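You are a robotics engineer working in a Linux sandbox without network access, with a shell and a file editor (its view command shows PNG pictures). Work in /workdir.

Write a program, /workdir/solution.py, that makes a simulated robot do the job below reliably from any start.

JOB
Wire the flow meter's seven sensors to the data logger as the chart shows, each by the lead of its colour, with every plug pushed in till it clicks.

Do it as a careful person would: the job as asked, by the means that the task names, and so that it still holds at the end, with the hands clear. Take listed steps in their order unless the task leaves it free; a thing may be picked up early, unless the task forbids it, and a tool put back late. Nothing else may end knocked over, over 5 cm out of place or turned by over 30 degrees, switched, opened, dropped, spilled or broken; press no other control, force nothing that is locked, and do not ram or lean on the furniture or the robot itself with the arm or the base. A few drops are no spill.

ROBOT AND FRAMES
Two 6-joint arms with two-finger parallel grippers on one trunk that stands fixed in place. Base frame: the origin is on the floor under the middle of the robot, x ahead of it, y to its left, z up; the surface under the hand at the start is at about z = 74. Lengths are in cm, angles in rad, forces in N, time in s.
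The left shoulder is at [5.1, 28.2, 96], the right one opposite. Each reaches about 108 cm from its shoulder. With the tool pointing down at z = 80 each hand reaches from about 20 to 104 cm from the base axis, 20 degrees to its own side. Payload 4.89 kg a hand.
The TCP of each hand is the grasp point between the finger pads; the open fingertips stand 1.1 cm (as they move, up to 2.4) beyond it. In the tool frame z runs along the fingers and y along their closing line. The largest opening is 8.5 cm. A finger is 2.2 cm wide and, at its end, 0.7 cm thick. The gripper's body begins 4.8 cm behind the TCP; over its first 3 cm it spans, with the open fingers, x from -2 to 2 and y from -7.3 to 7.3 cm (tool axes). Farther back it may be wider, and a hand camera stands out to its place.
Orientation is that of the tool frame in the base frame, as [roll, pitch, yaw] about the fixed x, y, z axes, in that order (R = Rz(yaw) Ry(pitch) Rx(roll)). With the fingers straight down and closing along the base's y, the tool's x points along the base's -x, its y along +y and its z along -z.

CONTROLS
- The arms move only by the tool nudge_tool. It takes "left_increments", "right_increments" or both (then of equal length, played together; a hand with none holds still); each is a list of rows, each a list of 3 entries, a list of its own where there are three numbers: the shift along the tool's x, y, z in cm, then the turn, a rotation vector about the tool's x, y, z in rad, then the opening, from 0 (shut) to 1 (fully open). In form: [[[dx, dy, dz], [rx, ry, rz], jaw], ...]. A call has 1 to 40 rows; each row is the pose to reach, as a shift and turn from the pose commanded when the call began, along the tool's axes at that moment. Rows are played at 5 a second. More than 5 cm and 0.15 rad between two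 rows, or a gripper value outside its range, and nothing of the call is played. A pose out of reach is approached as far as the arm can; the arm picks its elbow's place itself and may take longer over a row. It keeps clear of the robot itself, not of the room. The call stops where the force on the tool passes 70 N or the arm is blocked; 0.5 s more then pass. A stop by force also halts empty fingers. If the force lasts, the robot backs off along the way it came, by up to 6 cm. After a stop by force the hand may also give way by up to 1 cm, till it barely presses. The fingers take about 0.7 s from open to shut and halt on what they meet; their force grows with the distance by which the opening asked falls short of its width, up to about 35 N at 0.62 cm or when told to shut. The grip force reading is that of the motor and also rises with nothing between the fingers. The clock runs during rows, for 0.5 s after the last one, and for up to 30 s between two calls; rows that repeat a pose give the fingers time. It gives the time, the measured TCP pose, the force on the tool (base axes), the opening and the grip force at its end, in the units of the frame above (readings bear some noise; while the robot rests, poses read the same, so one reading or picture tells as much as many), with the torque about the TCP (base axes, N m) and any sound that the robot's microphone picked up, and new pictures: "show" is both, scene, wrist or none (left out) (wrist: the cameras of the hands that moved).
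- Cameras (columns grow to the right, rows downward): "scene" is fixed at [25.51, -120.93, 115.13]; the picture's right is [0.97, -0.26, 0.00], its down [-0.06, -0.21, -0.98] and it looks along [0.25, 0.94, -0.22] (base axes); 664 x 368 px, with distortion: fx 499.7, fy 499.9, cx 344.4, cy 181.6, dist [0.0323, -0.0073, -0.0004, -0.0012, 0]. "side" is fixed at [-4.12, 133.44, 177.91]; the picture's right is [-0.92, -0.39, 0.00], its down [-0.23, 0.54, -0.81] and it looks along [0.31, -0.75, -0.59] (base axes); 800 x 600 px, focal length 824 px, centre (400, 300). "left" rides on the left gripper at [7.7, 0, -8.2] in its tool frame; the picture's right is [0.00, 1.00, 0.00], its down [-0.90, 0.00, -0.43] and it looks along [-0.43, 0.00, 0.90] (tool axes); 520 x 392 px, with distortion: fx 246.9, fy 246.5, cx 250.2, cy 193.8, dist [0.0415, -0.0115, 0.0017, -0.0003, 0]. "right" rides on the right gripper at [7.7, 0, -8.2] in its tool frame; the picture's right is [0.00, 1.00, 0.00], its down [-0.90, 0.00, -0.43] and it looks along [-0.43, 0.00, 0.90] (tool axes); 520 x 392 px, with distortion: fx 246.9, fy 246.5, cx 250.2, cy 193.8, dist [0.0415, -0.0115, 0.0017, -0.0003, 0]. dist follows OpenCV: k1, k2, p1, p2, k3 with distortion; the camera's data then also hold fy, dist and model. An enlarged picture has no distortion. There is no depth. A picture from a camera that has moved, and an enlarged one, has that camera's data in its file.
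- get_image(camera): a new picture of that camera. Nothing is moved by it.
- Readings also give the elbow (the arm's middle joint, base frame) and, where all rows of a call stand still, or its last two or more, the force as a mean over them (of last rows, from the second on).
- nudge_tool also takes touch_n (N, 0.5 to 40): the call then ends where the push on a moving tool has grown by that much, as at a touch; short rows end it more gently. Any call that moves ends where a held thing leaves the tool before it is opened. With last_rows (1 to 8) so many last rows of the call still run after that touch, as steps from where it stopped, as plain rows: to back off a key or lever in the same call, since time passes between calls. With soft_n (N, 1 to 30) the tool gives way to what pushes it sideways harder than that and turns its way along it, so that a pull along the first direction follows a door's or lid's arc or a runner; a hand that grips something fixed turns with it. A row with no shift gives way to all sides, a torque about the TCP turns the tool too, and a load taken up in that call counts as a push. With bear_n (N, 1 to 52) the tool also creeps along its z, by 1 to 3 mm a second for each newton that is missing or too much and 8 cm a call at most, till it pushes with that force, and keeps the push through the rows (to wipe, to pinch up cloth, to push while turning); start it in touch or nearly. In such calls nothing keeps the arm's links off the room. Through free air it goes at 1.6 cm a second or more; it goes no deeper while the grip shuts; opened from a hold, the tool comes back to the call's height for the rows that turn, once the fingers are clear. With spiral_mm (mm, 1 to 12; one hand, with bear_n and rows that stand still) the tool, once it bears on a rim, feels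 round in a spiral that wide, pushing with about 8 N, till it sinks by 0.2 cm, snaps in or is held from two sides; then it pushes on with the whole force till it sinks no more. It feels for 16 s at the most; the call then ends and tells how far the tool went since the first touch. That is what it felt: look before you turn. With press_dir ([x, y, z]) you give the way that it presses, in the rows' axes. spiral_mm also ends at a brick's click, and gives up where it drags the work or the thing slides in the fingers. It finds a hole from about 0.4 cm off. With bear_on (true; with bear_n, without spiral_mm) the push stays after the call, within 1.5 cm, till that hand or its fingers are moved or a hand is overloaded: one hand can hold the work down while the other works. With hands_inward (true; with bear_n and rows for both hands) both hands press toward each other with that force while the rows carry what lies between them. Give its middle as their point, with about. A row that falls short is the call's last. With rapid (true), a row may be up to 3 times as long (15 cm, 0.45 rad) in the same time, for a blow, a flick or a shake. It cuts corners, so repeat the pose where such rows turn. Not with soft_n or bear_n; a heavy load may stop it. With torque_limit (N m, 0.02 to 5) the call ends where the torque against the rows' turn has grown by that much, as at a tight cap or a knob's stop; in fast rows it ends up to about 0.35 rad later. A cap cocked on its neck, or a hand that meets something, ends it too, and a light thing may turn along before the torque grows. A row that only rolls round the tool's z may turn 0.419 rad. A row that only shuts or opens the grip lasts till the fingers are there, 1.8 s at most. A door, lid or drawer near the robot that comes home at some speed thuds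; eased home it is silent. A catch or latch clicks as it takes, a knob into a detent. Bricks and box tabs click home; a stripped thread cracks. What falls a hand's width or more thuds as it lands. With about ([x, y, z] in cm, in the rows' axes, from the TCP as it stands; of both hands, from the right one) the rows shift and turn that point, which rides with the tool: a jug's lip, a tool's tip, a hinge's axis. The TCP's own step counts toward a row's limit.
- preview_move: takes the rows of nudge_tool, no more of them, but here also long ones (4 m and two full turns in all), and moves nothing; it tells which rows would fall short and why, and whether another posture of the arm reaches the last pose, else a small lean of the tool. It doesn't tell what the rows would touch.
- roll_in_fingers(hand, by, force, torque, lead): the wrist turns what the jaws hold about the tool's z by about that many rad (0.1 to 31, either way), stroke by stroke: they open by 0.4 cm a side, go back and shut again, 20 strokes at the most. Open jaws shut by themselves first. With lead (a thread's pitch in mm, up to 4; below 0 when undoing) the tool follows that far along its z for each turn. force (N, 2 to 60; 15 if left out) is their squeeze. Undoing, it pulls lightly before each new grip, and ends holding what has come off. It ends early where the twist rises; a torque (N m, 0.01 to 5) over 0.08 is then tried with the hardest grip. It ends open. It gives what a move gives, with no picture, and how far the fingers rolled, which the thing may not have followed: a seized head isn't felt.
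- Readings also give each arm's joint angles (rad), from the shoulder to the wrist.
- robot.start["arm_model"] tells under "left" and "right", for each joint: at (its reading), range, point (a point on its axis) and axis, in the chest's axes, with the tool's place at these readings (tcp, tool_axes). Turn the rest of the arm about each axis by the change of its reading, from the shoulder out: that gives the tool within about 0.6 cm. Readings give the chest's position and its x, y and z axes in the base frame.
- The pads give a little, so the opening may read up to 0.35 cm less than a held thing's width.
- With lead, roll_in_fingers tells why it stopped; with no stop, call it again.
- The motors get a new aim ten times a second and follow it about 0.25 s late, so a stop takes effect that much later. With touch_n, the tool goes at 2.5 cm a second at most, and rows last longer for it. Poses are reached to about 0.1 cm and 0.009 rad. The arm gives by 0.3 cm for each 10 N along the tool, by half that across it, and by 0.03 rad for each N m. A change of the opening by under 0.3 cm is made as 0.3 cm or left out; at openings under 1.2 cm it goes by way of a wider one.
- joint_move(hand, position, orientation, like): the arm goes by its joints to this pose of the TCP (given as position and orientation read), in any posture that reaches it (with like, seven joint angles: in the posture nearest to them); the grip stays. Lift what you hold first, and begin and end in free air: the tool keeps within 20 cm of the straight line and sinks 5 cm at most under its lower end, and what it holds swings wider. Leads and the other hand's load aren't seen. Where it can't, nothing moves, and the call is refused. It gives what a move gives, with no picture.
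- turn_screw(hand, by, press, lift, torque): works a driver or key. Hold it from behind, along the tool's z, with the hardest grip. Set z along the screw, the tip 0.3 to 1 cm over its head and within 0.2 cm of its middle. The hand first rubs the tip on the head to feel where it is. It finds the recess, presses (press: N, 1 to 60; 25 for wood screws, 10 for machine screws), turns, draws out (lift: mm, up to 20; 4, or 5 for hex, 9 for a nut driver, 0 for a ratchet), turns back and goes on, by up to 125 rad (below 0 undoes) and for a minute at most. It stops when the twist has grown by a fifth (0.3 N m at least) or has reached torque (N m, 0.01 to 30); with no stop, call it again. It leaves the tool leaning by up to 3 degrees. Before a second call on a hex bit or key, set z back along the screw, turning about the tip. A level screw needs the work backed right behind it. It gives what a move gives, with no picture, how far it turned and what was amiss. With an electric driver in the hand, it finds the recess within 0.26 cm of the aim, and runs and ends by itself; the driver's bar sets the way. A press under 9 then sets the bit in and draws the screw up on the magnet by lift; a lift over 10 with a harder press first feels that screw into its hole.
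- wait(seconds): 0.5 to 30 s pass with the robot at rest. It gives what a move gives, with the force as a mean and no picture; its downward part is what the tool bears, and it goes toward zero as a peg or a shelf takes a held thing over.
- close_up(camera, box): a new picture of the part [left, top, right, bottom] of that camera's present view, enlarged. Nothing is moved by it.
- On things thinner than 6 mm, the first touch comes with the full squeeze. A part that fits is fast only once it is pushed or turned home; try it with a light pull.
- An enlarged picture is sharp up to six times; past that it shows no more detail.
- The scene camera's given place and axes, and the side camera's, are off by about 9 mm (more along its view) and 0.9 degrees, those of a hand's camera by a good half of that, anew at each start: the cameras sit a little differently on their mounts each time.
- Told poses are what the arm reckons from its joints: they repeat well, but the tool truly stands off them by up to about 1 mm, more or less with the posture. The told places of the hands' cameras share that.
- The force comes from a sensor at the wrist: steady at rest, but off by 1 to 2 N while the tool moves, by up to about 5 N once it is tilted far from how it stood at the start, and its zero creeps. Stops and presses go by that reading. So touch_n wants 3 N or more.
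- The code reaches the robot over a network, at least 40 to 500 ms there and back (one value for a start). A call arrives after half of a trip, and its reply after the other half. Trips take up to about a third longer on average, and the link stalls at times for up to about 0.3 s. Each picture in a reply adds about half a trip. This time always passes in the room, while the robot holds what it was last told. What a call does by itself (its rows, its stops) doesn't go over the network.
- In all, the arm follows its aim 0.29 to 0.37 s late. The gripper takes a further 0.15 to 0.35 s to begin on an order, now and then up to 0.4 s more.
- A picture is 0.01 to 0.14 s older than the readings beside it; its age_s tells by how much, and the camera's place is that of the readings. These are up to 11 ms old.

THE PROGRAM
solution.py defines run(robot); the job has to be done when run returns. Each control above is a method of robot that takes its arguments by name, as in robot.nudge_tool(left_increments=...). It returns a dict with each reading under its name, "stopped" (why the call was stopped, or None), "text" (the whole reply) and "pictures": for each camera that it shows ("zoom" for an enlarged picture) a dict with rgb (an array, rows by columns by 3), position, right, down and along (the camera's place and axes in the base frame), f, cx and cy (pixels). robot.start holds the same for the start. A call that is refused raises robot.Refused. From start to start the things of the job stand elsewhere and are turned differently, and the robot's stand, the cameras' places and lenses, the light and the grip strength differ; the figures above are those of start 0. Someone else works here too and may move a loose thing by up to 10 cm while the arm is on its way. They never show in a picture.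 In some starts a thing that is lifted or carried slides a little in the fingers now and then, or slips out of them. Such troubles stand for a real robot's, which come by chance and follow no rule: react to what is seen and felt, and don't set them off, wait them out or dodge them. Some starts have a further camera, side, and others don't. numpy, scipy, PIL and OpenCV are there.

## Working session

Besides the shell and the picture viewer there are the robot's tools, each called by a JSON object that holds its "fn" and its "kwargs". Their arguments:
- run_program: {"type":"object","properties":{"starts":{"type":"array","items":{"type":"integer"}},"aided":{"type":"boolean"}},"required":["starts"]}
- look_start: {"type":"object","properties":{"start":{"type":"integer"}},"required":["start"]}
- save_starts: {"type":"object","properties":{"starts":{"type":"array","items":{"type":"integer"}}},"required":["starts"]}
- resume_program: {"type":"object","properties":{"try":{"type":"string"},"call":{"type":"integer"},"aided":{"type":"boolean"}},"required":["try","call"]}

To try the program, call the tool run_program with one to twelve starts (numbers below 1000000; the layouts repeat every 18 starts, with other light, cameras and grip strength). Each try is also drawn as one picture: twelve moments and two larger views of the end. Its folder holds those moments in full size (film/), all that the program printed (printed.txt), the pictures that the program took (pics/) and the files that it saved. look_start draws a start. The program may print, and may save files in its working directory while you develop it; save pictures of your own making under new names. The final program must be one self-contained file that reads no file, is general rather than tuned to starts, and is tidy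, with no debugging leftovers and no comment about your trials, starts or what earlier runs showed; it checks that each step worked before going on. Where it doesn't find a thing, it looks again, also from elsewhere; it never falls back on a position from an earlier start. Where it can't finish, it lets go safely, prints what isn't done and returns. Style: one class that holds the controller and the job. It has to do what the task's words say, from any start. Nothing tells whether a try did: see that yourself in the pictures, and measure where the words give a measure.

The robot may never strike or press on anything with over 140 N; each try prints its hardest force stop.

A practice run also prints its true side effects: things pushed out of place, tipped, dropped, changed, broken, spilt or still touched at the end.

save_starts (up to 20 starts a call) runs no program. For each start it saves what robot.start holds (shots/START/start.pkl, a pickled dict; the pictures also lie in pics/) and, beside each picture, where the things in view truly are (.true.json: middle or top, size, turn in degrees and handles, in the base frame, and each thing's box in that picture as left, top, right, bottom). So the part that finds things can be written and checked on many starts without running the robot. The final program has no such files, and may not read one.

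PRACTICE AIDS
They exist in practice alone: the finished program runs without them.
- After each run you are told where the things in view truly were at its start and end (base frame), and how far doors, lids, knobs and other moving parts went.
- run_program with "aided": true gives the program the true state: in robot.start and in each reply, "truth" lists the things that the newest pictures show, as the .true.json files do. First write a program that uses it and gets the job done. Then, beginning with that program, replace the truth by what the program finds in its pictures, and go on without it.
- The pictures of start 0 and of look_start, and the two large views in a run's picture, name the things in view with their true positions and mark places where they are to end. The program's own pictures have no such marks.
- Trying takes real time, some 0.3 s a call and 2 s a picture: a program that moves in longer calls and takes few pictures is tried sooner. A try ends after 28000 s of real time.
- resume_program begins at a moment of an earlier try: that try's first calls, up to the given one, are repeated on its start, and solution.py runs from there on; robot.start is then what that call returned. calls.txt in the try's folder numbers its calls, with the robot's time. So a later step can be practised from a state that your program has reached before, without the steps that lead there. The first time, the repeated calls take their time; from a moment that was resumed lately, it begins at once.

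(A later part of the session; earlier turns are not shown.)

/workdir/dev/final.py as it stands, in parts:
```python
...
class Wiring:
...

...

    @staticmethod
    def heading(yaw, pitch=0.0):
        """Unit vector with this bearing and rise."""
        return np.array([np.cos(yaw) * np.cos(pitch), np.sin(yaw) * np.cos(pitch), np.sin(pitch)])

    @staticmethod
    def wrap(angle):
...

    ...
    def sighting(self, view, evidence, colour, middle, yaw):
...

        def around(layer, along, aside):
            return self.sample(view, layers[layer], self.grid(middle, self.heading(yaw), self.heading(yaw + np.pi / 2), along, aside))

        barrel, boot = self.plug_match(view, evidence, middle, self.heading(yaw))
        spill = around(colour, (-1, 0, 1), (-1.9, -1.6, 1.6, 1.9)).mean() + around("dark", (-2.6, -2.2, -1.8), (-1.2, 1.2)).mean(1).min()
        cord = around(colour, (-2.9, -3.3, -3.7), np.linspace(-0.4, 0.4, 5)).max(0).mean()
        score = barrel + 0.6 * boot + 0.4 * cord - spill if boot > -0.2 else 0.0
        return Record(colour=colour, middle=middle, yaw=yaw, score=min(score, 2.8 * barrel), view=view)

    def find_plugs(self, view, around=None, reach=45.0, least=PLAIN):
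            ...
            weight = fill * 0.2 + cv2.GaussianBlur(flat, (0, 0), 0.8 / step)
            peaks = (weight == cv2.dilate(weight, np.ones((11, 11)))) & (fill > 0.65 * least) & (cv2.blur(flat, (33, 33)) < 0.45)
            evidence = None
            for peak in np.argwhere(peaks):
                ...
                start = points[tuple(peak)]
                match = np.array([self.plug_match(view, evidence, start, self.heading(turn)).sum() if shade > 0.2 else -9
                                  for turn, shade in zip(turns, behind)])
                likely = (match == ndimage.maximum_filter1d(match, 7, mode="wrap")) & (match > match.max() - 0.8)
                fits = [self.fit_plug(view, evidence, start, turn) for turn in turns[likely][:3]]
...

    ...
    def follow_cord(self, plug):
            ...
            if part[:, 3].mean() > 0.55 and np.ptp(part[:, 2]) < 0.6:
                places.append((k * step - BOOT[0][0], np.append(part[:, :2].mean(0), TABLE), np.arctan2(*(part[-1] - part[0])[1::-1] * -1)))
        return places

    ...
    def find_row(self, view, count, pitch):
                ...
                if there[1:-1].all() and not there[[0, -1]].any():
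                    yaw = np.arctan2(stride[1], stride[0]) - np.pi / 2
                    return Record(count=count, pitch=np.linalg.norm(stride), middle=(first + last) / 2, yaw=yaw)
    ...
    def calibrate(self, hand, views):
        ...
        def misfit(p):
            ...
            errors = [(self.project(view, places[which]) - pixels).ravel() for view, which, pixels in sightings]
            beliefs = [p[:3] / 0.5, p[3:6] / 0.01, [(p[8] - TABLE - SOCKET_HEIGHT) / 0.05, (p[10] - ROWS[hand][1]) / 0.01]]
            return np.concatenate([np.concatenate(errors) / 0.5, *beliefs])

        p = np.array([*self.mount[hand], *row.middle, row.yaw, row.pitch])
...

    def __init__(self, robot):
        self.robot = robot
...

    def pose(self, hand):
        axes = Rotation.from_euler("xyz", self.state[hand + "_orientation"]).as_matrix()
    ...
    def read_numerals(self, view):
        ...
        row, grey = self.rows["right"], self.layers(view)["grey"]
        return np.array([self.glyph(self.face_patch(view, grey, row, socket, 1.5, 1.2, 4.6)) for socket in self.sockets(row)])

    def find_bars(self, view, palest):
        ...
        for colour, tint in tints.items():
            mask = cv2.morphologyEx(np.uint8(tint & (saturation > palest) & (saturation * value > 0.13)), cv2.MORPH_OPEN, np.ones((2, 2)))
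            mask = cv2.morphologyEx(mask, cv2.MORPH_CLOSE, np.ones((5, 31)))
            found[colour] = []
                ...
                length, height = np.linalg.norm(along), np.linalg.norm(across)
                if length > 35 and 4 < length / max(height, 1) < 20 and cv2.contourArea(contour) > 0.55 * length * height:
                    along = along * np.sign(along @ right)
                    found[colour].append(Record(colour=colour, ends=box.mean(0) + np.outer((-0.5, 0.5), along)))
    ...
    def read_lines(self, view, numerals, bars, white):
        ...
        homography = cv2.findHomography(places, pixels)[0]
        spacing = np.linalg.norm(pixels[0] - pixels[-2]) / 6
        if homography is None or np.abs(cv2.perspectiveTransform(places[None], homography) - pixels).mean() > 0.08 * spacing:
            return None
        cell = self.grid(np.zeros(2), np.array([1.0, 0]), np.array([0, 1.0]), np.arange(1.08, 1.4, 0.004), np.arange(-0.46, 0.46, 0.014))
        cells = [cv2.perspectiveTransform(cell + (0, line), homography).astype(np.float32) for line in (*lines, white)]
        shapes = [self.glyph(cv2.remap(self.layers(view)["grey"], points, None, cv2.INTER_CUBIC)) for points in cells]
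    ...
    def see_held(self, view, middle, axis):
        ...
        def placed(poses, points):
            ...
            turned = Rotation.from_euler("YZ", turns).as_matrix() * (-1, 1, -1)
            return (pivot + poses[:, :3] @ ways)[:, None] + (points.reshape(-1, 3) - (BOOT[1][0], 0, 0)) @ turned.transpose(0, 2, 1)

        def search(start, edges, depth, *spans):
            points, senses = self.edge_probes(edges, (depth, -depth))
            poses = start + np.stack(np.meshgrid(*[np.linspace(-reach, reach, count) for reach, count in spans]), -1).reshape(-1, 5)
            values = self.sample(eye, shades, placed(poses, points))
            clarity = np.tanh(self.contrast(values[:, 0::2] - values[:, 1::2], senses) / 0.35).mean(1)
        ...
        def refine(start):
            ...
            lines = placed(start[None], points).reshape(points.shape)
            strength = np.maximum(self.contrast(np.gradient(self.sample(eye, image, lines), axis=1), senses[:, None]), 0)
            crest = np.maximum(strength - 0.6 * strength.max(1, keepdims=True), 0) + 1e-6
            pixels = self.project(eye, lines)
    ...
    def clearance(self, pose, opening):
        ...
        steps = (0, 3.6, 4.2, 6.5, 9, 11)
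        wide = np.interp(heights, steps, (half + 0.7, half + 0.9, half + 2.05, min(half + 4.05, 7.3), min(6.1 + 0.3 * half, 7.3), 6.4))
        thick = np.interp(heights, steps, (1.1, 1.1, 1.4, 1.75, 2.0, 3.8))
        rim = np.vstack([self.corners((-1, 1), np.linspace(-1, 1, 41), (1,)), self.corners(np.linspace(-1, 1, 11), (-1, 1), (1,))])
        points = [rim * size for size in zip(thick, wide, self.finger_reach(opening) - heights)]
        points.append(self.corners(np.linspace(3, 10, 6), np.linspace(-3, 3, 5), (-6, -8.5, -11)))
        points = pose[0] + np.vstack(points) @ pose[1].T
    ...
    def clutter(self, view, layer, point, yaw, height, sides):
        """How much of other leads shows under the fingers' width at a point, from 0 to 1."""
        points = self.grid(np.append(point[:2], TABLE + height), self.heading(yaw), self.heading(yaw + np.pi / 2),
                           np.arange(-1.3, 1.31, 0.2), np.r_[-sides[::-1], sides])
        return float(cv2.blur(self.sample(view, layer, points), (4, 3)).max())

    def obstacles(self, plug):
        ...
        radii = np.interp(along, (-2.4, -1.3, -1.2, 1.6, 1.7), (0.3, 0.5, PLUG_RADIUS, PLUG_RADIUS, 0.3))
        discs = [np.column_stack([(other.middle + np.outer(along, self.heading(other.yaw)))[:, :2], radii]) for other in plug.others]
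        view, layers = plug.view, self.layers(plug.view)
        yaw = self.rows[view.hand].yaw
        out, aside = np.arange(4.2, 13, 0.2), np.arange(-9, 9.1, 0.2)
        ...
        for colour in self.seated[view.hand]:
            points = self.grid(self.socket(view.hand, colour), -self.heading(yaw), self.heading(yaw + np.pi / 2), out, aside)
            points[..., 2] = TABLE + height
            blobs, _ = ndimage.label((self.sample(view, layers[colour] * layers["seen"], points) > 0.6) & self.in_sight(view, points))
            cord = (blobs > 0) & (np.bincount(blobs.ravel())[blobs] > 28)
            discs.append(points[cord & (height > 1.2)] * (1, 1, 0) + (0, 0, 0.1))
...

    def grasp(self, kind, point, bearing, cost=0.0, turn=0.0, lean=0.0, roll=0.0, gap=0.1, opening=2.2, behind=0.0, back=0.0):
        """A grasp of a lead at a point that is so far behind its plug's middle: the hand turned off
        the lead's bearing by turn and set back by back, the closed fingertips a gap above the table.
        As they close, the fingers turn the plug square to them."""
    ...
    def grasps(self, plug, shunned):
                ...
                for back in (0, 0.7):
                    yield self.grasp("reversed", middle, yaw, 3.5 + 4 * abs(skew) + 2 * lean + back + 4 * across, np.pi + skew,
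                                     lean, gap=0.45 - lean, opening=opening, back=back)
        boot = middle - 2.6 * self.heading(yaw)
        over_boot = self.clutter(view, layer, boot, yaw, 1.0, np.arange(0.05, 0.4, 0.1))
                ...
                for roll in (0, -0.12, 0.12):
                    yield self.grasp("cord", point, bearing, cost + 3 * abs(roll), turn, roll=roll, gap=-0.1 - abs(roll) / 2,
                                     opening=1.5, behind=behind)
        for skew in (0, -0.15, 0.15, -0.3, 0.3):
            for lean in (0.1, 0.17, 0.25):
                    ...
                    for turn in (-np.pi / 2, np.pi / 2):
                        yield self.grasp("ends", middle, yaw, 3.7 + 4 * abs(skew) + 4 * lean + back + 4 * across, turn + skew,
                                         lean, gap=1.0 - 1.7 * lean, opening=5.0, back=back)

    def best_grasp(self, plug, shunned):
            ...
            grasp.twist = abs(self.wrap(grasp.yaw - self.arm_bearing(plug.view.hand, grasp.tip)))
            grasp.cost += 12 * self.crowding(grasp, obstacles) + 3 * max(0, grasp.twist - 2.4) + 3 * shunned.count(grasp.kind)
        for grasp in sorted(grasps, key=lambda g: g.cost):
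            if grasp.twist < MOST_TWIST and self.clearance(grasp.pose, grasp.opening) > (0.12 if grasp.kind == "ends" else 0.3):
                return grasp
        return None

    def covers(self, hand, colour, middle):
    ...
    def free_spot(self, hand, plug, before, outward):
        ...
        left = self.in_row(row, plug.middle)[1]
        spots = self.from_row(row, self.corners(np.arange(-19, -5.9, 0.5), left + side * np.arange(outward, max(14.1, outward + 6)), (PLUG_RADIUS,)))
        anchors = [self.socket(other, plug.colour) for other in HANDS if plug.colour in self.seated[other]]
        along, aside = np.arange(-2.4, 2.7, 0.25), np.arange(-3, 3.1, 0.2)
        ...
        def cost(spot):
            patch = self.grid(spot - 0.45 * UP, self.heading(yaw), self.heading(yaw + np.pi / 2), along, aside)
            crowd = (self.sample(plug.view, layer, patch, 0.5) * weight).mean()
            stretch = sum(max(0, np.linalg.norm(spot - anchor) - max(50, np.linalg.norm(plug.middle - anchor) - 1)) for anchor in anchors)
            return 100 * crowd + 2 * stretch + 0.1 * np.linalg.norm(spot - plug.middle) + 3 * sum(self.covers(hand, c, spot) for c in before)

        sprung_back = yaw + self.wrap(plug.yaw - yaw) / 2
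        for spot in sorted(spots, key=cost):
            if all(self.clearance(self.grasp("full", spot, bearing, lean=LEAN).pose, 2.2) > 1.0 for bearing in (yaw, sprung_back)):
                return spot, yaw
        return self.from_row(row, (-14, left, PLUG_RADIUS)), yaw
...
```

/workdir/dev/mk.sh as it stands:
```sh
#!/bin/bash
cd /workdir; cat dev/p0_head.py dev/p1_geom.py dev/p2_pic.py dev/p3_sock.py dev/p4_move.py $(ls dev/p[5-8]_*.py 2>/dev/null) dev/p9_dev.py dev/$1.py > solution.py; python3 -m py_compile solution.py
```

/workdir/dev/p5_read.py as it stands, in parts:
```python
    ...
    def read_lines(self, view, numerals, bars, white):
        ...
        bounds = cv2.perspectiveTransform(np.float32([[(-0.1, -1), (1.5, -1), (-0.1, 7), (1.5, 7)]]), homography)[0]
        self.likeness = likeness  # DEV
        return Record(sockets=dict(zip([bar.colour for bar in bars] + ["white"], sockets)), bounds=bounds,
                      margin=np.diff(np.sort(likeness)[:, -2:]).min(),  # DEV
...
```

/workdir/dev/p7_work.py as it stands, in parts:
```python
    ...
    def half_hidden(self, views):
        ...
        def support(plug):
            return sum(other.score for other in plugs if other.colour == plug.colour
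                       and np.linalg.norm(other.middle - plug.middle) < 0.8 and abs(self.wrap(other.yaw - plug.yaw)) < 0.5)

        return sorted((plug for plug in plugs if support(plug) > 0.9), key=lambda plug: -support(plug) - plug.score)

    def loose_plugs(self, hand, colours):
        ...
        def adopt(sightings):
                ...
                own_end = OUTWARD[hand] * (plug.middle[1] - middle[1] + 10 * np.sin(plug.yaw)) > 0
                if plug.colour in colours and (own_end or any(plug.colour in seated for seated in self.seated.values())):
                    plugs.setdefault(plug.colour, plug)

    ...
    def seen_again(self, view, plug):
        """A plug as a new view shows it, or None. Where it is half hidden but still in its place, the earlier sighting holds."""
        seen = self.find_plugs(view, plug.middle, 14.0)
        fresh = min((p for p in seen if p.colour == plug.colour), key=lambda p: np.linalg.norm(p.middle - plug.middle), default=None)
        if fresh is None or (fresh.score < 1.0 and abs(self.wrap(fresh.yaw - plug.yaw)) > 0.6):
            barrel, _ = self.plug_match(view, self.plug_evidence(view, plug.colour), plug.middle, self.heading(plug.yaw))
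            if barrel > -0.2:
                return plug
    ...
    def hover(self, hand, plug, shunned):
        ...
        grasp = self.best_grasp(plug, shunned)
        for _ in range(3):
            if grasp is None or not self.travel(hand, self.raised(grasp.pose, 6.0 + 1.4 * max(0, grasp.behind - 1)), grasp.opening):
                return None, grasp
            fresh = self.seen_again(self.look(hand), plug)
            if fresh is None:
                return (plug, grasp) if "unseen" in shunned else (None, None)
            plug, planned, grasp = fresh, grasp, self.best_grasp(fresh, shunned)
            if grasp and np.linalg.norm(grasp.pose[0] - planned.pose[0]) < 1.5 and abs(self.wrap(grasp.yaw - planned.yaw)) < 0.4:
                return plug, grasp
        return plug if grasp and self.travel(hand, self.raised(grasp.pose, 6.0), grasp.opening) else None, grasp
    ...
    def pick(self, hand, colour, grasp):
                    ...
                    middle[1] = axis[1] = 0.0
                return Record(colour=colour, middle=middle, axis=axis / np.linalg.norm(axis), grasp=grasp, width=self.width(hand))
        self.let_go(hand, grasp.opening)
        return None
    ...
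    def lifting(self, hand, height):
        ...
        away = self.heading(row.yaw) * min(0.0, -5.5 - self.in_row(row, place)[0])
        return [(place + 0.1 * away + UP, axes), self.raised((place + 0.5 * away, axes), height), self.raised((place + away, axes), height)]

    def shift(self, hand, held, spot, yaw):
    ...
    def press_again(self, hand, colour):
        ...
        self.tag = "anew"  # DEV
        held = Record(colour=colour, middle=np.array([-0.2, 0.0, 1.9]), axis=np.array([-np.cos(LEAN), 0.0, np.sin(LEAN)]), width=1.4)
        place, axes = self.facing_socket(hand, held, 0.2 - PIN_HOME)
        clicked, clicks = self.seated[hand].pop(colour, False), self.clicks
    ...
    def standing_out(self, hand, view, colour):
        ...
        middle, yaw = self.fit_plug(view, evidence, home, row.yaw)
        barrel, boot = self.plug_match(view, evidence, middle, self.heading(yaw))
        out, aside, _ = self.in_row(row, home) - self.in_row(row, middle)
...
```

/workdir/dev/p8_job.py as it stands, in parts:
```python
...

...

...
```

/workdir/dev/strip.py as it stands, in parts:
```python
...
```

```bash
cd /workdir/dev; cat > rewrap.py <<'E'
def sub(f,a,b):
    s=open(f).read(); assert s.count(a)==1,(f,a,s.count(a)); open(f,'w').write(s.replace(a,b))

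# __init__ to the head of the class
s=open('p4_move.py').read()
a=s.index('    def __init__'); b=s.index('    def pose(self')
init=s[a:b]
open('p4_move.py','w').write(s[:a]+s[b:])
h=open('p0_head.py').read()
open('p0_head.py','w').write(h+'\n'+init.rstrip('\n')+'\n')

f='p1_geom.py'
sub(f,'''    @staticmethod
    def corners(''','''    def level_grid(self, origin, yaw, along, aside):
        """Points of a level plane as an array of rows by columns, the rows running along the bearing yaw."""
        return self.grid(origin, self.heading(yaw), self.heading(yaw + np.pi / 2), along, aside)

    @staticmethod
    def corners(''')

f='p2_pic.py'
sub(f,'''            return self.sample(view, layers[layer], self.grid(middle, self.heading(yaw), self.heading(yaw + np.pi / 2), along, aside))
''','''            return self.sample(view, layers[layer], self.level_grid(middle, yaw, along, aside))
''')
sub(f,'''        spill = around(colour, (-1, 0, 1), (-1.9, -1.6, 1.6, 1.9)).mean() + around("dark", (-2.6, -2.2, -1.8), (-1.2, 1.2)).mean(1).min()
''','''        spill = around(colour, (-1, 0, 1), (-1.9, -1.6, 1.6, 1.9)).mean()
        spill += around("dark", (-2.6, -2.2, -1.8), (-1.2, 1.2)).mean(1).min()
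''')
sub(f,'''            peaks = (weight == cv2.dilate(weight, np.ones((11, 11)))) & (fill > 0.65 * least) & (cv2.blur(flat, (33, 33)) < 0.45)
''','''            peaks = weight == cv2.dilate(weight, np.ones((11, 11)))
            peaks &= (fill > 0.65 * least) & (cv2.blur(flat, (33, 33)) < 0.45)
''')
sub(f,'''                match = np.array([self.plug_match(view, evidence, start, self.heading(turn)).sum() if shade > 0.2 else -9
                                  for turn, shade in zip(turns, behind)])
''','''                match = np.array([self.plug_match(view, evidence, start, self.heading(turn)).sum()
                                  if shade > 0.2 else -9 for turn, shade in zip(turns, behind)])
''')
sub(f,'''                places.append((k * step - BOOT[0][0], np.append(part[:, :2].mean(0), TABLE), np.arctan2(*(part[-1] - part[0])[1::-1] * -1)))
''','''                bearing = self.bearing(part[0] - part[-1])
                places.append((k * step - BOOT[0][0], np.append(part[:, :2].mean(0), TABLE), bearing))
''')
sub('p1_geom.py','''    @staticmethod
    def wrap(''','''    @staticmethod
    def bearing(vector):
        return np.arctan2(vector[1], vector[0])

    @staticmethod
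    def wrap(''')

f='p3_sock.py'
sub(f,'''            beliefs = [p[:3] / 0.5, p[3:6] / 0.01, [(p[8] - TABLE - SOCKET_HEIGHT) / 0.05, (p[10] - ROWS[hand][1]) / 0.01]]
            return np.concatenate([np.concatenate(errors) / 0.5, *beliefs])
''','''            sizes = (p[8] - TABLE - SOCKET_HEIGHT) / 0.05, (p[10] - ROWS[hand][1]) / 0.01
            return np.concatenate([np.concatenate(errors) / 0.5, p[:3] / 0.5, p[3:6] / 0.01, sizes])
''')
sub(f,'''np.arctan2(stride[1], stride[0]) - np.pi / 2''','''self.bearing(stride) - np.pi / 2''')

f='p4_move.py'
sub(f,'''    @staticmethod
    def arm_bearing(hand, place):
        """The bearing of a hand at this place when its wrist is in the middle of its range."""
        return np.arctan2(place[1] - OUTWARD[hand] * SHOULDER[1], place[0] - SHOULDER[0])
''','''    def arm_bearing(self, hand, place):
        """The bearing of a hand at this place when its wrist is in the middle of its range."""
        return self.bearing(place[:2] - np.multiply(SHOULDER, (1, OUTWARD[hand])))
''')

f='p5_read.py'
sub(f,'''        return np.array([self.glyph(self.face_patch(view, grey, row, socket, 1.5, 1.2, 4.6)) for socket in self.sockets(row)])
''','''        patches = [self.face_patch(view, grey, row, socket, 1.5, 1.2, 4.6) for socket in self.sockets(row)]
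        return np.array([self.glyph(patch) for patch in patches])
''')
sub(f,'''            mask = cv2.morphologyEx(np.uint8(tint & (saturation > palest) & (saturation * value > 0.13)), cv2.MORPH_OPEN, np.ones((2, 2)))
''','''            mask = np.uint8(tint & (saturation > palest) & (saturation * value > 0.13))
            mask = cv2.morphologyEx(mask, cv2.MORPH_OPEN, np.ones((2, 2)))
''')
sub(f,'''                if length > 35 and 4 < length / max(height, 1) < 20 and cv2.contourArea(contour) > 0.55 * length * height:
''','''                filled = cv2.contourArea(contour) > 0.55 * length * height
                if filled and length > 35 and 4 < length / max(height, 1) < 20:
''')
sub(f,'''        spacing = np.linalg.norm(pixels[0] - pixels[-2]) / 6
        if homography is None or np.abs(cv2.perspectiveTransform(places[None], homography) - pixels).mean() > 0.08 * spacing:
            return None
        cell = self.grid(np.zeros(2), np.array([1.0, 0]), np.array([0, 1.0]), np.arange(1.08, 1.4, 0.004), np.arange(-0.46, 0.46, 0.014))
''','''        if homography is None:
            return None
        spacing = np.linalg.norm(pixels[0] - pixels[-2]) / 6
        if np.abs(cv2.perspectiveTransform(places[None], homography) - pixels).mean() > 0.08 * spacing:
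            return None
        cell = self.grid(np.zeros(2), *np.eye(2), np.arange(1.08, 1.4, 0.004), np.arange(-0.46, 0.46, 0.014))
''')
sub(f,'''        self.likeness = likeness  # DEV
''','')

f='p6_hold.py'
sub(f,'''            return (pivot + poses[:, :3] @ ways)[:, None] + (points.reshape(-1, 3) - (BOOT[1][0], 0, 0)) @ turned.transpose(0, 2, 1)
''','''            arms = points.reshape(-1, 3) - (BOOT[1][0], 0, 0)
            return (pivot + poses[:, :3] @ ways)[:, None] + arms @ turned.transpose(0, 2, 1)
''')
sub(f,'''            poses = start + np.stack(np.meshgrid(*[np.linspace(-reach, reach, count) for reach, count in spans]), -1).reshape(-1, 5)
''','''            changes = np.meshgrid(*[np.linspace(-reach, reach, count) for reach, count in spans])
            poses = start + np.stack(changes, -1).reshape(-1, 5)
''')
sub(f,'''            strength = np.maximum(self.contrast(np.gradient(self.sample(eye, image, lines), axis=1), senses[:, None]), 0)
''','''            slopes = np.gradient(self.sample(eye, image, lines), axis=1)
            strength = np.maximum(self.contrast(slopes, senses[:, None]), 0)
''')

f='p6_room.py'
sub(f,'''        wide = np.interp(heights, steps, (half + 0.7, half + 0.9, half + 2.05, min(half + 4.05, 7.3), min(6.1 + 0.3 * half, 7.3), 6.4))
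''','''        wide = (half + 0.7, half + 0.9, half + 2.05, half + 4.05, 6.1 + 0.3 * half, 6.4)
        wide = np.interp(heights, steps, np.minimum(wide, 7.3))
''')
sub(f,'''        rim = np.vstack([self.corners((-1, 1), np.linspace(-1, 1, 41), (1,)), self.corners(np.linspace(-1, 1, 11), (-1, 1), (1,))])
''','''        rim = np.vstack([self.corners((-1, 1), np.linspace(-1, 1, 41), (1,)),
                         self.corners(np.linspace(-1, 1, 11), (-1, 1), (1,))])
''')
sub(f,'''        points = self.grid(np.append(point[:2], TABLE + height), self.heading(yaw), self.heading(yaw + np.pi / 2),
                           np.arange(-1.3, 1.31, 0.2), np.r_[-sides[::-1], sides])
''','''        origin = np.append(point[:2], TABLE + height)
        points = self.level_grid(origin, yaw, np.arange(-1.3, 1.31, 0.2), np.r_[-sides[::-1], sides])
''')
sub(f,'''        discs = [np.column_stack([(other.middle + np.outer(along, self.heading(other.yaw)))[:, :2], radii]) for other in plug.others]
''','''        discs = [np.column_stack([(other.middle + np.outer(along, self.heading(other.yaw)))[:, :2], radii])
                 for other in plug.others]
''')
sub(f,'''            points = self.grid(self.socket(view.hand, colour), -self.heading(yaw), self.heading(yaw + np.pi / 2), out, aside)
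''','''            points = self.level_grid(self.socket(view.hand, colour), yaw, -out, aside)
''')
sub(f,'''            blobs, _ = ndimage.label((self.sample(view, layers[colour] * layers["seen"], points) > 0.6) & self.in_sight(view, points))
''','''            shown = self.sample(view, layers[colour] * layers["seen"], points) > 0.6
            blobs, _ = ndimage.label(shown & self.in_sight(view, points))
''')
sub(f,'''    def grasp(self, kind, point, bearing, cost=0.0, turn=0.0, lean=0.0, roll=0.0, gap=0.1, opening=2.2, behind=0.0, back=0.0):
''','''    def grasp(self, kind, point, bearing, cost=0.0, turn=0.0, lean=0.0, roll=0.0,
              gap=0.1, opening=2.2, behind=0.0, back=0.0):
''')
sub(f,'''                    yield self.grasp("reversed", middle, yaw, 3.5 + 4 * abs(skew) + 2 * lean + back + 4 * across, np.pi + skew,
                                     lean, gap=0.45 - lean, opening=opening, back=back)
''','''                    yield self.grasp("reversed", middle, yaw, 3.5 + 4 * abs(skew) + 2 * lean + back + 4 * across,
                                     np.pi + skew, lean, gap=0.45 - lean, opening=opening, back=back)
''')
sub(f,'''                    yield self.grasp("cord", point, bearing, cost + 3 * abs(roll), turn, roll=roll, gap=-0.1 - abs(roll) / 2,
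                                     opening=1.5, behind=behind)
''','''                    yield self.grasp("cord", point, bearing, cost + 3 * abs(roll), turn, roll=roll,
                                     gap=-0.1 - abs(roll) / 2, opening=1.5, behind=behind)
''')
sub(f,'''                        yield self.grasp("ends", middle, yaw, 3.7 + 4 * abs(skew) + 4 * lean + back + 4 * across, turn + skew,
                                         lean, gap=1.0 - 1.7 * lean, opening=5.0, back=back)
''','''                        yield self.grasp("ends", middle, yaw, 3.7 + 4 * abs(skew) + 4 * lean + back + 4 * across,
                                         turn + skew, lean, gap=1.0 - 1.7 * lean, opening=5.0, back=back)
''')
sub(f,'''            grasp.cost += 12 * self.crowding(grasp, obstacles) + 3 * max(0, grasp.twist - 2.4) + 3 * shunned.count(grasp.kind)
        for grasp in sorted(grasps, key=lambda g: g.cost):
            if grasp.twist < MOST_TWIST and self.clearance(grasp.pose, grasp.opening) > (0.12 if grasp.kind == "ends" else 0.3):
''','''            grasp.cost += 12 * self.crowding(grasp, obstacles) + 3 * max(0, grasp.twist - 2.4)
            grasp.cost += 3 * shunned.count(grasp.kind)
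        for grasp in sorted(grasps, key=lambda g: g.cost):
            least_gap = 0.12 if grasp.kind == "ends" else 0.3
            if grasp.twist < MOST_TWIST and self.clearance(grasp.pose, grasp.opening) > least_gap:
''')
sub(f,'''        spots = self.from_row(row, self.corners(np.arange(-19, -5.9, 0.5), left + side * np.arange(outward, max(14.1, outward + 6)), (PLUG_RADIUS,)))
''','''        lefts = left + side * np.arange(outward, max(14.1, outward + 6))
        spots = self.from_row(row, self.corners(np.arange(-19, -5.9, 0.5), lefts, (PLUG_RADIUS,)))
''')
sub(f,'''            patch = self.grid(spot - 0.45 * UP, self.heading(yaw), self.heading(yaw + np.pi / 2), along, aside)
''','''            patch = self.level_grid(spot - 0.45 * UP, yaw, along, aside)
''')
sub(f,'''            stretch = sum(max(0, np.linalg.norm(spot - anchor) - max(50, np.linalg.norm(plug.middle - anchor) - 1)) for anchor in anchors)
            return 100 * crowd + 2 * stretch + 0.1 * np.linalg.norm(spot - plug.middle) + 3 * sum(self.covers(hand, c, spot) for c in before)
''','''            stretch = sum(max(0, np.linalg.norm(spot - anchor) - max(50, np.linalg.norm(plug.middle - anchor) - 1))
                          for anchor in anchors)
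            covered = sum(self.covers(hand, colour, spot) for colour in before)
            return 100 * crowd + 2 * stretch + 0.1 * np.linalg.norm(spot - plug.middle) + 3 * covered
''')
sub(f,'''            if all(self.clearance(self.grasp("full", spot, bearing, lean=LEAN).pose, 2.2) > 1.0 for bearing in (yaw, sprung_back)):
''','''            grasps = [self.grasp("full", spot, bearing, lean=LEAN) for bearing in (yaw, sprung_back)]
            if all(self.clearance(grasp.pose, grasp.opening) > 1.0 for grasp in grasps):
''')

f='p7_work.py'
sub(f,'''            return sum(other.score for other in plugs if other.colour == plug.colour
                       and np.linalg.norm(other.middle - plug.middle) < 0.8 and abs(self.wrap(other.yaw - plug.yaw)) < 0.5)
''','''            return sum(other.score for other in plugs
                       if other.colour == plug.colour and np.linalg.norm(other.middle - plug.middle) < 0.8
                       and abs(self.wrap(other.yaw - plug.yaw)) < 0.5)
''')
sub(f,'''                if plug.colour in colours and (own_end or any(plug.colour in seated for seated in self.seated.values())):
''','''                if plug.colour in colours and (own_end or plug.colour in self.seated[OTHER[hand]]):
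''')
sub(f,'''        """A plug as a new view shows it, or None. Where it is half hidden but still in its place, the earlier sighting holds."""
''','''        """A plug as a new view shows it, or None. Where it is half
        hidden but still in its place, the earlier sighting holds."""
''')
sub(f,'''        fresh = min((p for p in seen if p.colour == plug.colour), key=lambda p: np.linalg.norm(p.middle - plug.middle), default=None)
''','''        alike = [other for other in seen if other.colour == plug.colour]
        fresh = min(alike, key=lambda other: np.linalg.norm(other.middle - plug.middle), default=None)
''')
sub(f,'''            barrel, _ = self.plug_match(view, self.plug_evidence(view, plug.colour), plug.middle, self.heading(plug.yaw))
''','''            evidence = self.plug_evidence(view, plug.colour)
            barrel, _ = self.plug_match(view, evidence, plug.middle, self.heading(plug.yaw))
''')
sub(f,'''        for _ in range(3):
            if grasp is None or not self.travel(hand, self.raised(grasp.pose, 6.0 + 1.4 * max(0, grasp.behind - 1)), grasp.opening):
                return None, grasp
''','''        for _ in range(3):
            above = grasp and self.raised(grasp.pose, 6.0 + 1.4 * max(0, grasp.behind - 1))
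            if not (grasp and self.travel(hand, above, grasp.opening)):
                return None, grasp
''')
sub(f,'''            if grasp and np.linalg.norm(grasp.pose[0] - planned.pose[0]) < 1.5 and abs(self.wrap(grasp.yaw - planned.yaw)) < 0.4:
''','''            if (grasp and np.linalg.norm(grasp.pose[0] - planned.pose[0]) < 1.5
                    and abs(self.wrap(grasp.yaw - planned.yaw)) < 0.4):
''')
sub(f,'''                return Record(colour=colour, middle=middle, axis=axis / np.linalg.norm(axis), grasp=grasp, width=self.width(hand))
''','''                axis /= np.linalg.norm(axis)
                return Record(colour=colour, middle=middle, axis=axis, grasp=grasp, width=self.width(hand))
''')
sub(f,'''        return [(place + 0.1 * away + UP, axes), self.raised((place + 0.5 * away, axes), height), self.raised((place + away, axes), height)]
''','''        lifted = [self.raised((place + part * away, axes), height) for part in (0.5, 1)]
        return [(place + 0.1 * away + UP, axes), *lifted]
''')
sub(f,'''        held = Record(colour=colour, middle=np.array([-0.2, 0.0, 1.9]), axis=np.array([-np.cos(LEAN), 0.0, np.sin(LEAN)]), width=1.4)
''','''        held = Record(colour=colour, middle=np.array([-0.2, 0.0, 1.9]), axis=self.heading(np.pi, LEAN), width=1.4)
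''')

f='p8_job.py'
sub(f,'''            self.move(hand, [(np.array([middle[0] + ahead, middle[1] + aside * OUTWARD[hand], TABLE + 21]), self.attitude(0, 0.5))])
''','''            place = np.array([middle[0] + ahead, middle[1] + aside * OUTWARD[hand], TABLE + 21])
            self.move(hand, [(place, self.attitude(0, 0.5))])
''')
sub(f,'''        middles = [plug.middle - LEAD_LENGTH / 2 * self.heading(plug.yaw) for view in self.first_view.values() for plug in self.find_plugs(view)]
''','''        middles = [plug.middle - LEAD_LENGTH / 2 * self.heading(plug.yaw)
                   for view in self.first_view.values() for plug in self.find_plugs(view)]
''')
sub(f,'''        self.targets["left"] = views and next(filter(None, map(self.read_labels, (views[2], views[0], views[1], views[3]))), None)
''','''        readings = [self.read_labels(views[k]) for k in (2, 0, 1, 3)] if views else []
        self.targets["left"] = next(filter(None, readings), None)
''')
sub(f,'''            return [other for other in plugs.values() if other is not plug and self.covers(hand, plug.colour, other.middle)
''','''            return [other for other in plugs.values()
                    if other is not plug and self.covers(hand, plug.colour, other.middle)
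''')
sub(f,'''            grasp = self.best_grasp(plug, tried[plug.colour])
            return (0.5 * grasp.cost if grasp else 50) + 6 * len(covered(plug)) + 1.5 * waiting.index(plug.colour) + len(tried[plug.colour]) ** 2 / 4
''','''            grasp = self.best_grasp(plug, tried[plug.colour])
            effort = (0.5 * grasp.cost if grasp else 50) + len(tried[plug.colour]) ** 2 / 4
            return effort + 6 * len(covered(plug)) + 1.5 * waiting.index(plug.colour)
''')
sub(f,'''        """Has the other hand draw a lead along by its far plug, so that its slack pushes no other lead off the table."""
''','''        """Has the other hand draw a lead along by its far plug,
        so that its slack pushes no other lead off the table."""
''')
sub(f,'''        while waiting := [colour for colour in order if colour not in self.seated[hand] and len(tried[colour]) < MOST_TRIES]:
''','''        while waiting := [c for c in order if c not in self.seated[hand] and len(tried[c]) < MOST_TRIES]:
''')
sub(f,'''            before = [] if straight else [colour for colour in waiting if colour != plug.colour and self.covers(hand, colour, plug.middle)]
''','''            before = [] if straight else [c for c in waiting if c != plug.colour and self.covers(hand, c, plug.middle)]
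''')
sub(f,'''np.arctan2(*(axes @ held.axis)[1::-1])''','''self.bearing(axes @ held.axis)''')
E
python3 rewrap.py && python3 strip.py && python3 -m py_compile final.py; awk 'length>120' final.py; grep -n "bearing = \|bearing, \|bearing)" final.py | head -30; ./mk.sh x3; cat t36.py t39.py | head -70
```

```text
390:                bearing = self.bearing(part[0] - part[-1])
391:                places.append((k * step - BOOT[0][0], np.append(part[:, :2].mean(0), TABLE), bearing))
500:        bearing = self.arm_bearing(hand, pose[0])
501:        return np.array([bearing + self.wrap(yaw - bearing), -rise, roll])
825:    def grasp(self, kind, point, bearing, cost=0.0, turn=0.0, lean=0.0, roll=0.0,
834:        middle = np.append(point[:2], TABLE + PLUG_RADIUS) + behind * self.heading(bearing)
837:                      axis=self.heading(bearing), cost=cost + 3 * abs(roll))
861:            cost += 8 * self.clutter(view, layer, point, bearing, 0.3, np.arange(0.05, 1.6, 0.1))
864:                    yield self.grasp("cord", point, bearing, cost + 3 * abs(roll), turn, roll=roll,
923:            grasps = [self.grasp("full", spot, bearing, lean=LEAN) for bearing in (yaw, sprung_back)]
1075:        """Lays the held plug down at a spot with this bearing, or else where the hand is stopped."""
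1076:        now, bearing = self.angles(hand, self.pose(hand))[0], self.arm_bearing(hand, spot)
from load import *
import glob
src=open('/workdir/solution.py').read()
for sig in sys.argv[1:]:
    open('/tmp/s.py','w').write(src.replace("cv2.GaussianBlur(shape, (0, 0), 1.0)",f"cv2.GaussianBlur(shape, (0, 0), {sig})"))
    m=module('/tmp/s.py'); R=[]
    for r in sorted(glob.glob('/workdir/runs/01[2-8]_*')):
        try: W,V=load(r,m)
        except Exception as e: continue
        rows=[v for v in V if v.tag=='row' and v.hand=='right']
        if not rows: continue
        W.calibrated=False
        N=W.read_numerals(rows[-1])
        for k,v in enumerate([v for v in V if v.tag=='chart']):
            c=W.read_chart(v,N)
            if c is None or c.sockets!=W.targets['right'] or not c.plain: print(r[-11:],k,c and (c.sockets==W.targets['right'],c.plain,c.match))
            else: R.append((c.match,c.margin))
    print(sig,len(R),np.percentile(R,[0,5,20,50],axis=0).T)
from load import *
m=module()
for r,ts,c in (('018_start78',(807,812,830,835,853),'blue'),('018_start73',(592,597,617,622,654,851),'yellow'),('018_start74',(764,794,825),'orange')):
    W,V=load('/workdir/runs/'+r,m)
    for v in V:
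        if round(v.time) in ts:
            W.seated=v.seated
            for p in W.find_plugs(v):
                if p.colour==c:
                    g=W.best_grasp(p,[]); print(r,round(v.time),v.tag,W.in_row(W.rows['right'],p.middle)[:2].round(1),round(p.yaw,2),g.kind,round(g.cost,2),round(g.yaw,2),g.opening,round(W.clearance(g.pose,g.opening),2))
W,V=load('/workdir/runs/018_start78',m)
for lo,hi in ((930,941),(969,978),(1060,1080)):
    S=[v for v in V if lo<v.time<hi and v.tag=='over']; W.seated=S[0].seated
    H=W.half_hidden(S); print([(p.colour[0],p.middle[:2].round(1).tolist(),round(float(p.score),2)) for p in H if p.colour not in W.seated['right'] or p.score<0.7])
    p=[p for p in H if p.colour=='blue'][0]; sh=[]
    for k in range(5):
        g=W.best_grasp(p,sh); print('   ',g.kind,round(g.cost,2),round(g.yaw,2),g.opening,g.behind); sh.append(g.kind)
```

```bash
cd /workdir/dev; sed -i 's/self\.bearing(/self.bearing_of(/g; s/def bearing(vector)/def bearing_of(vector)/' p[0-8]*.py; python3 strip.py; ./mk.sh x3; awk 'length>120' final.py
cat > t41.py <<'E'
from load import *
old=module('/workdir/runs/020_start96/solution.py'); new=module('/workdir/dev/final.py')
worst=0
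def cmp(a,b,what):
    global worst
    d=np.abs(np.asarray(a,float)-np.asarray(b,float)).max() if np.size(a) else 0
    if d>1e-4: print('DIFF',what,d)
    worst=max(worst,d)
run='/workdir/runs/020_start96'
A,VA=load(run,old); B,VB=load(run,new)
n=0
for k,(a,b) in enumerate(zip(VA,VB)):
    A.seated=a.seated; B.seated=b.seated
    if a.tag in('over','hover') and k%5==0:
        P,Q=A.find_plugs(a),B.find_plugs(b); assert len(P)==len(Q)
        for p,q in list(zip(P,Q))[:3]:
            cmp([*p.middle,p.yaw,p.score],[*q.middle,q.yaw,q.score],'plug')
            g,h=A.best_grasp(p,['full']),B.best_grasp(q,['full']); assert (g is None)==(h is None)
            if g: cmp([*g.pose[0],g.cost,g.yaw],[*h.pose[0],h.cost,h.yaw],'grasp')
            cmp([x[2] for x in A.follow_cord(p)],[x[2] for x in B.follow_cord(q)],'cord')
            cmp(A.free_spot(a.hand,p,['red'],-10)[0],B.free_spot(a.hand,q,['red'],-10)[0],'spot'); n+=1
    if a.tag=='held' and k%3==0:
        m,x=np.array([0,0,2.0]),np.array([-np.cos(.17),0,np.sin(.17)])
        cmp(np.hstack(A.see_held(a,m,x)),np.hstack(B.see_held(b,m,x)),'held'); n+=1
    if a.tag=='chart':
        r=[v for v in VA if v.tag=='row' and v.hand=='right'][-1]; s=[v for v in VB if v.tag=='row' and v.hand=='right'][-1]
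        c,d=A.read_chart(a,A.read_numerals(r)),B.read_chart(b,B.read_numerals(s)); assert c.sockets==d.sockets; cmp(c.match,d.match,'chart'); n+=1
    a.layers=b.layers=None
for h in ('left','right'):
    S=[v for v in VB if v.tag in('row','cal') and v.hand==h][-4:]; T=[v for v in VA if v.tag in('row','cal') and v.hand==h][-4:]
    print(A.calibrate(h,T),B.calibrate(h,S)); cmp(A.mount[h],B.mount[h],'mount')
print(n,worst)
E
cd /tmp && timeout 500 env PYTHONPATH=/workdir/dev python3 /workdir/dev/t41.py; cd /workdir/dev
python3 - <<'E'
import ast
t=ast.parse(open('/workdir/dev/final.py').read())
src=open('/workdir/dev/final.py').read()
for f in ast.walk(t):
    if isinstance(f,ast.FunctionDef):
        st={n.id for n in ast.walk(f) if isinstance(n,ast.Name) and isinstance(n.ctx,ast.Store)}|{a.arg for a in f.args.args}
        ld={n.id for n in ast.walk(f) if isinstance(n,ast.Name) and isinstance(n.ctx,ast.Load)}
        if st-ld-{'_','self'}: print('unused',f.name,st-ld)
        if src.count(f.name)<2: print('uncalled',f.name)
for n in t.body:
    if isinstance(n,ast.Assign) and src.count(n.targets[0].id)<2: print('const',n.targets[0].id)
E
```

```text
uncalled __init__
unused standing_out {'boot', '_'}Traceback (most recent call last):
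  File "/workdir/dev/t41.py", line 1, in <module>
    from load import *
  File "/workdir/dev/load.py", line 2, in <module>
    import numpy as np,cv2
ModuleNotFoundError: No module named 'cv2'
```

```bash
cd /workdir/dev; python3 - <<'E'
s=open('p7_work.py').read()
s=s.replace("        barrel, boot = self.plug_match(view, evidence, middle, self.heading(yaw))\n        out, aside","        barrel, _ = self.plug_match(view, evidence, middle, self.heading(yaw))\n        out, aside").replace(", round(barrel, 2), round(boot, 2))  # DEV",", round(barrel, 2))  # DEV")
open('p7_work.py','w').write(s)
E
python3 strip.py; ./mk.sh x3; timeout 500 python3 t41.py; rm -f trace.txt
```

```text
True True
True True
38 0
```

```bash
cd /workdir/dev; cp final.py ../solution.py; for s in 1 2; do timeout 250 python3 fake.py 020_start84 $s 2>&1 | tail -4; done; grep -n -i "DEV\b\|trace\|note(\|\.tag\|open(" ../solution.py; sed -n '/the job$/,$p' ../solution.py | tail -75
```

```text
433
605

    def serve(self, hand):
        """Seats the loose plugs of a hand's side, from the inner sockets outward."""
        order = sorted(COLOURS, key=lambda colour: -OUTWARD[hand] * self.targets[hand][colour])
        tried = self.tried[hand] = {colour: [] for colour in COLOURS}
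        while waiting := [c for c in order if c not in self.seated[hand] and len(tried[c]) < MOST_TRIES]:
            plugs = self.loose_plugs(hand, waiting)
            if not plugs:
                break
            plug, straight = self.next_plug(hand, plugs, waiting)
            before = [] if straight else [c for c in waiting if c != plug.colour and self.covers(hand, c, plug.middle)]
            draw = straight and plug.colour not in self.seated[OTHER[hand]] and self.slack(hand, plug) > 6
            if draw and tried[plug.colour].count("drawn") < 3:
                tried[plug.colour].append(self.take_up_slack(hand, plug))
            else:
                tried[plug.colour].append(self.handle(hand, plug, before))

    def inspect(self, hand):
        """Looks whether a side's plugs are all home. One that is gone counts as loose
        again, and one that may stand out or has not clicked is pressed again."""
        seated, outs = self.seated[hand], dict.fromkeys(COLOURS)
        for viewpoint in ((-6.5, 0), (-5, 7), (-5, -7)):
            view = self.overview(hand, viewpoint)
            outs.update({colour: self.standing_out(hand, view, colour) for colour in COLOURS if outs[colour] is None})
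            if None not in outs.values():
                break
        usual = np.median([out for out in outs.values() if out is not None] or [0])
        whole = True
        for colour, out in outs.items():
            leeway = 0.35 if (hand, colour) in self.pressed_again else 0.15
            if out is None:
                seated.pop(colour, None)
            elif not seated.get(colour) or out > usual + leeway:
                self.pressed_again.add((hand, colour))
                self.press_again(hand, colour)
            else:
                continue
            whole = False
        return whole

    def wire(self):
        """Seats both ends of every lead, till a look at both devices finds nothing amiss."""
        for _ in range(4):
            self.serve("left")
            self.park("left")
            self.serve("right")
            whole = self.inspect("right")
            self.park("right")
            if self.inspect("left") and whole:
                break

    def leave(self):
        """Puts down whatever is held, takes the hands away and prints what is not done."""
        for hand in HANDS:
            if self.opening[hand] == 0:
                self.set_down(hand, 2.3)
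            self.park(hand)
        for hand, device in zip(HANDS, ("flow meter", "data logger")):
            undone = [colour for colour in COLOURS if not self.seated[hand].get(colour)]
            if undone:
                print(f"Not clicked home in the {device}: {', '.join(undone)}.")

    def run(self):
        try:
            if self.survey():
                self.wire()
            else:
                print("The sockets, their labels or the chart could not be read.")
        except self.robot.Refused as refusal:
            print(f"The robot refused a move: {refusal}")
        self.leave()


def run(robot):
    Wiring(robot).run()
```

```bash
cd /workdir/dev; python3 - <<'E'
s=open('p8_job.py').read()
a='''        for hand, device in zip(HANDS, ("flow meter", "data logger")):
            undone = [colour for colour in COLOURS if not self.seated[hand].get(colour)]
            if undone:
                print(f"Not clicked home in the {device}: {', '.join(undone)}.")
'''
b='''        for hand, device in zip(HANDS, ("flow meter", "data logger")):
            undone = [colour for colour in COLOURS if not self.seated[hand].get(colour)]
            if undone:
                print(f"Not clicked home in the {device}: {', '.join(undone)}.")
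            else:
                print(f"All seven plugs have clicked home in the {device}.")
'''
assert a in s
s=s.replace(a,b).replace("takes the hands away and prints what is not done.","takes the hands away and prints what is done and what is not.")
open('p8_job.py','w').write(s)
E
python3 strip.py; cp final.py ../solution.py; python3 -m py_compile ../solution.py; wc -l ../solution.py; ls ../runs/020_start96/pics | tail -12; tail -5 ../runs/020_start96/calls.txt | cut -c1-250; du -sh ../runs; df -h /workdir | tail -1
```

```text
1382 ../solution.py
452_zoom.json
452_zoom.png
462_right.json
462_right.png
465_right.json
465_right.png
470_zoom.json
470_zoom.png
479_right.json
479_right.png
482_left.json
482_left.png
427 1133.3 s nudge_tool
428 1138.6 s nudge_tool
429 1138.7 s get_image
430 1142.9 s nudge_tool
431 1144.1 s nudge_tool
5.5G	../runs
/dev/vda        252G  7.3G   74G   9% /
```

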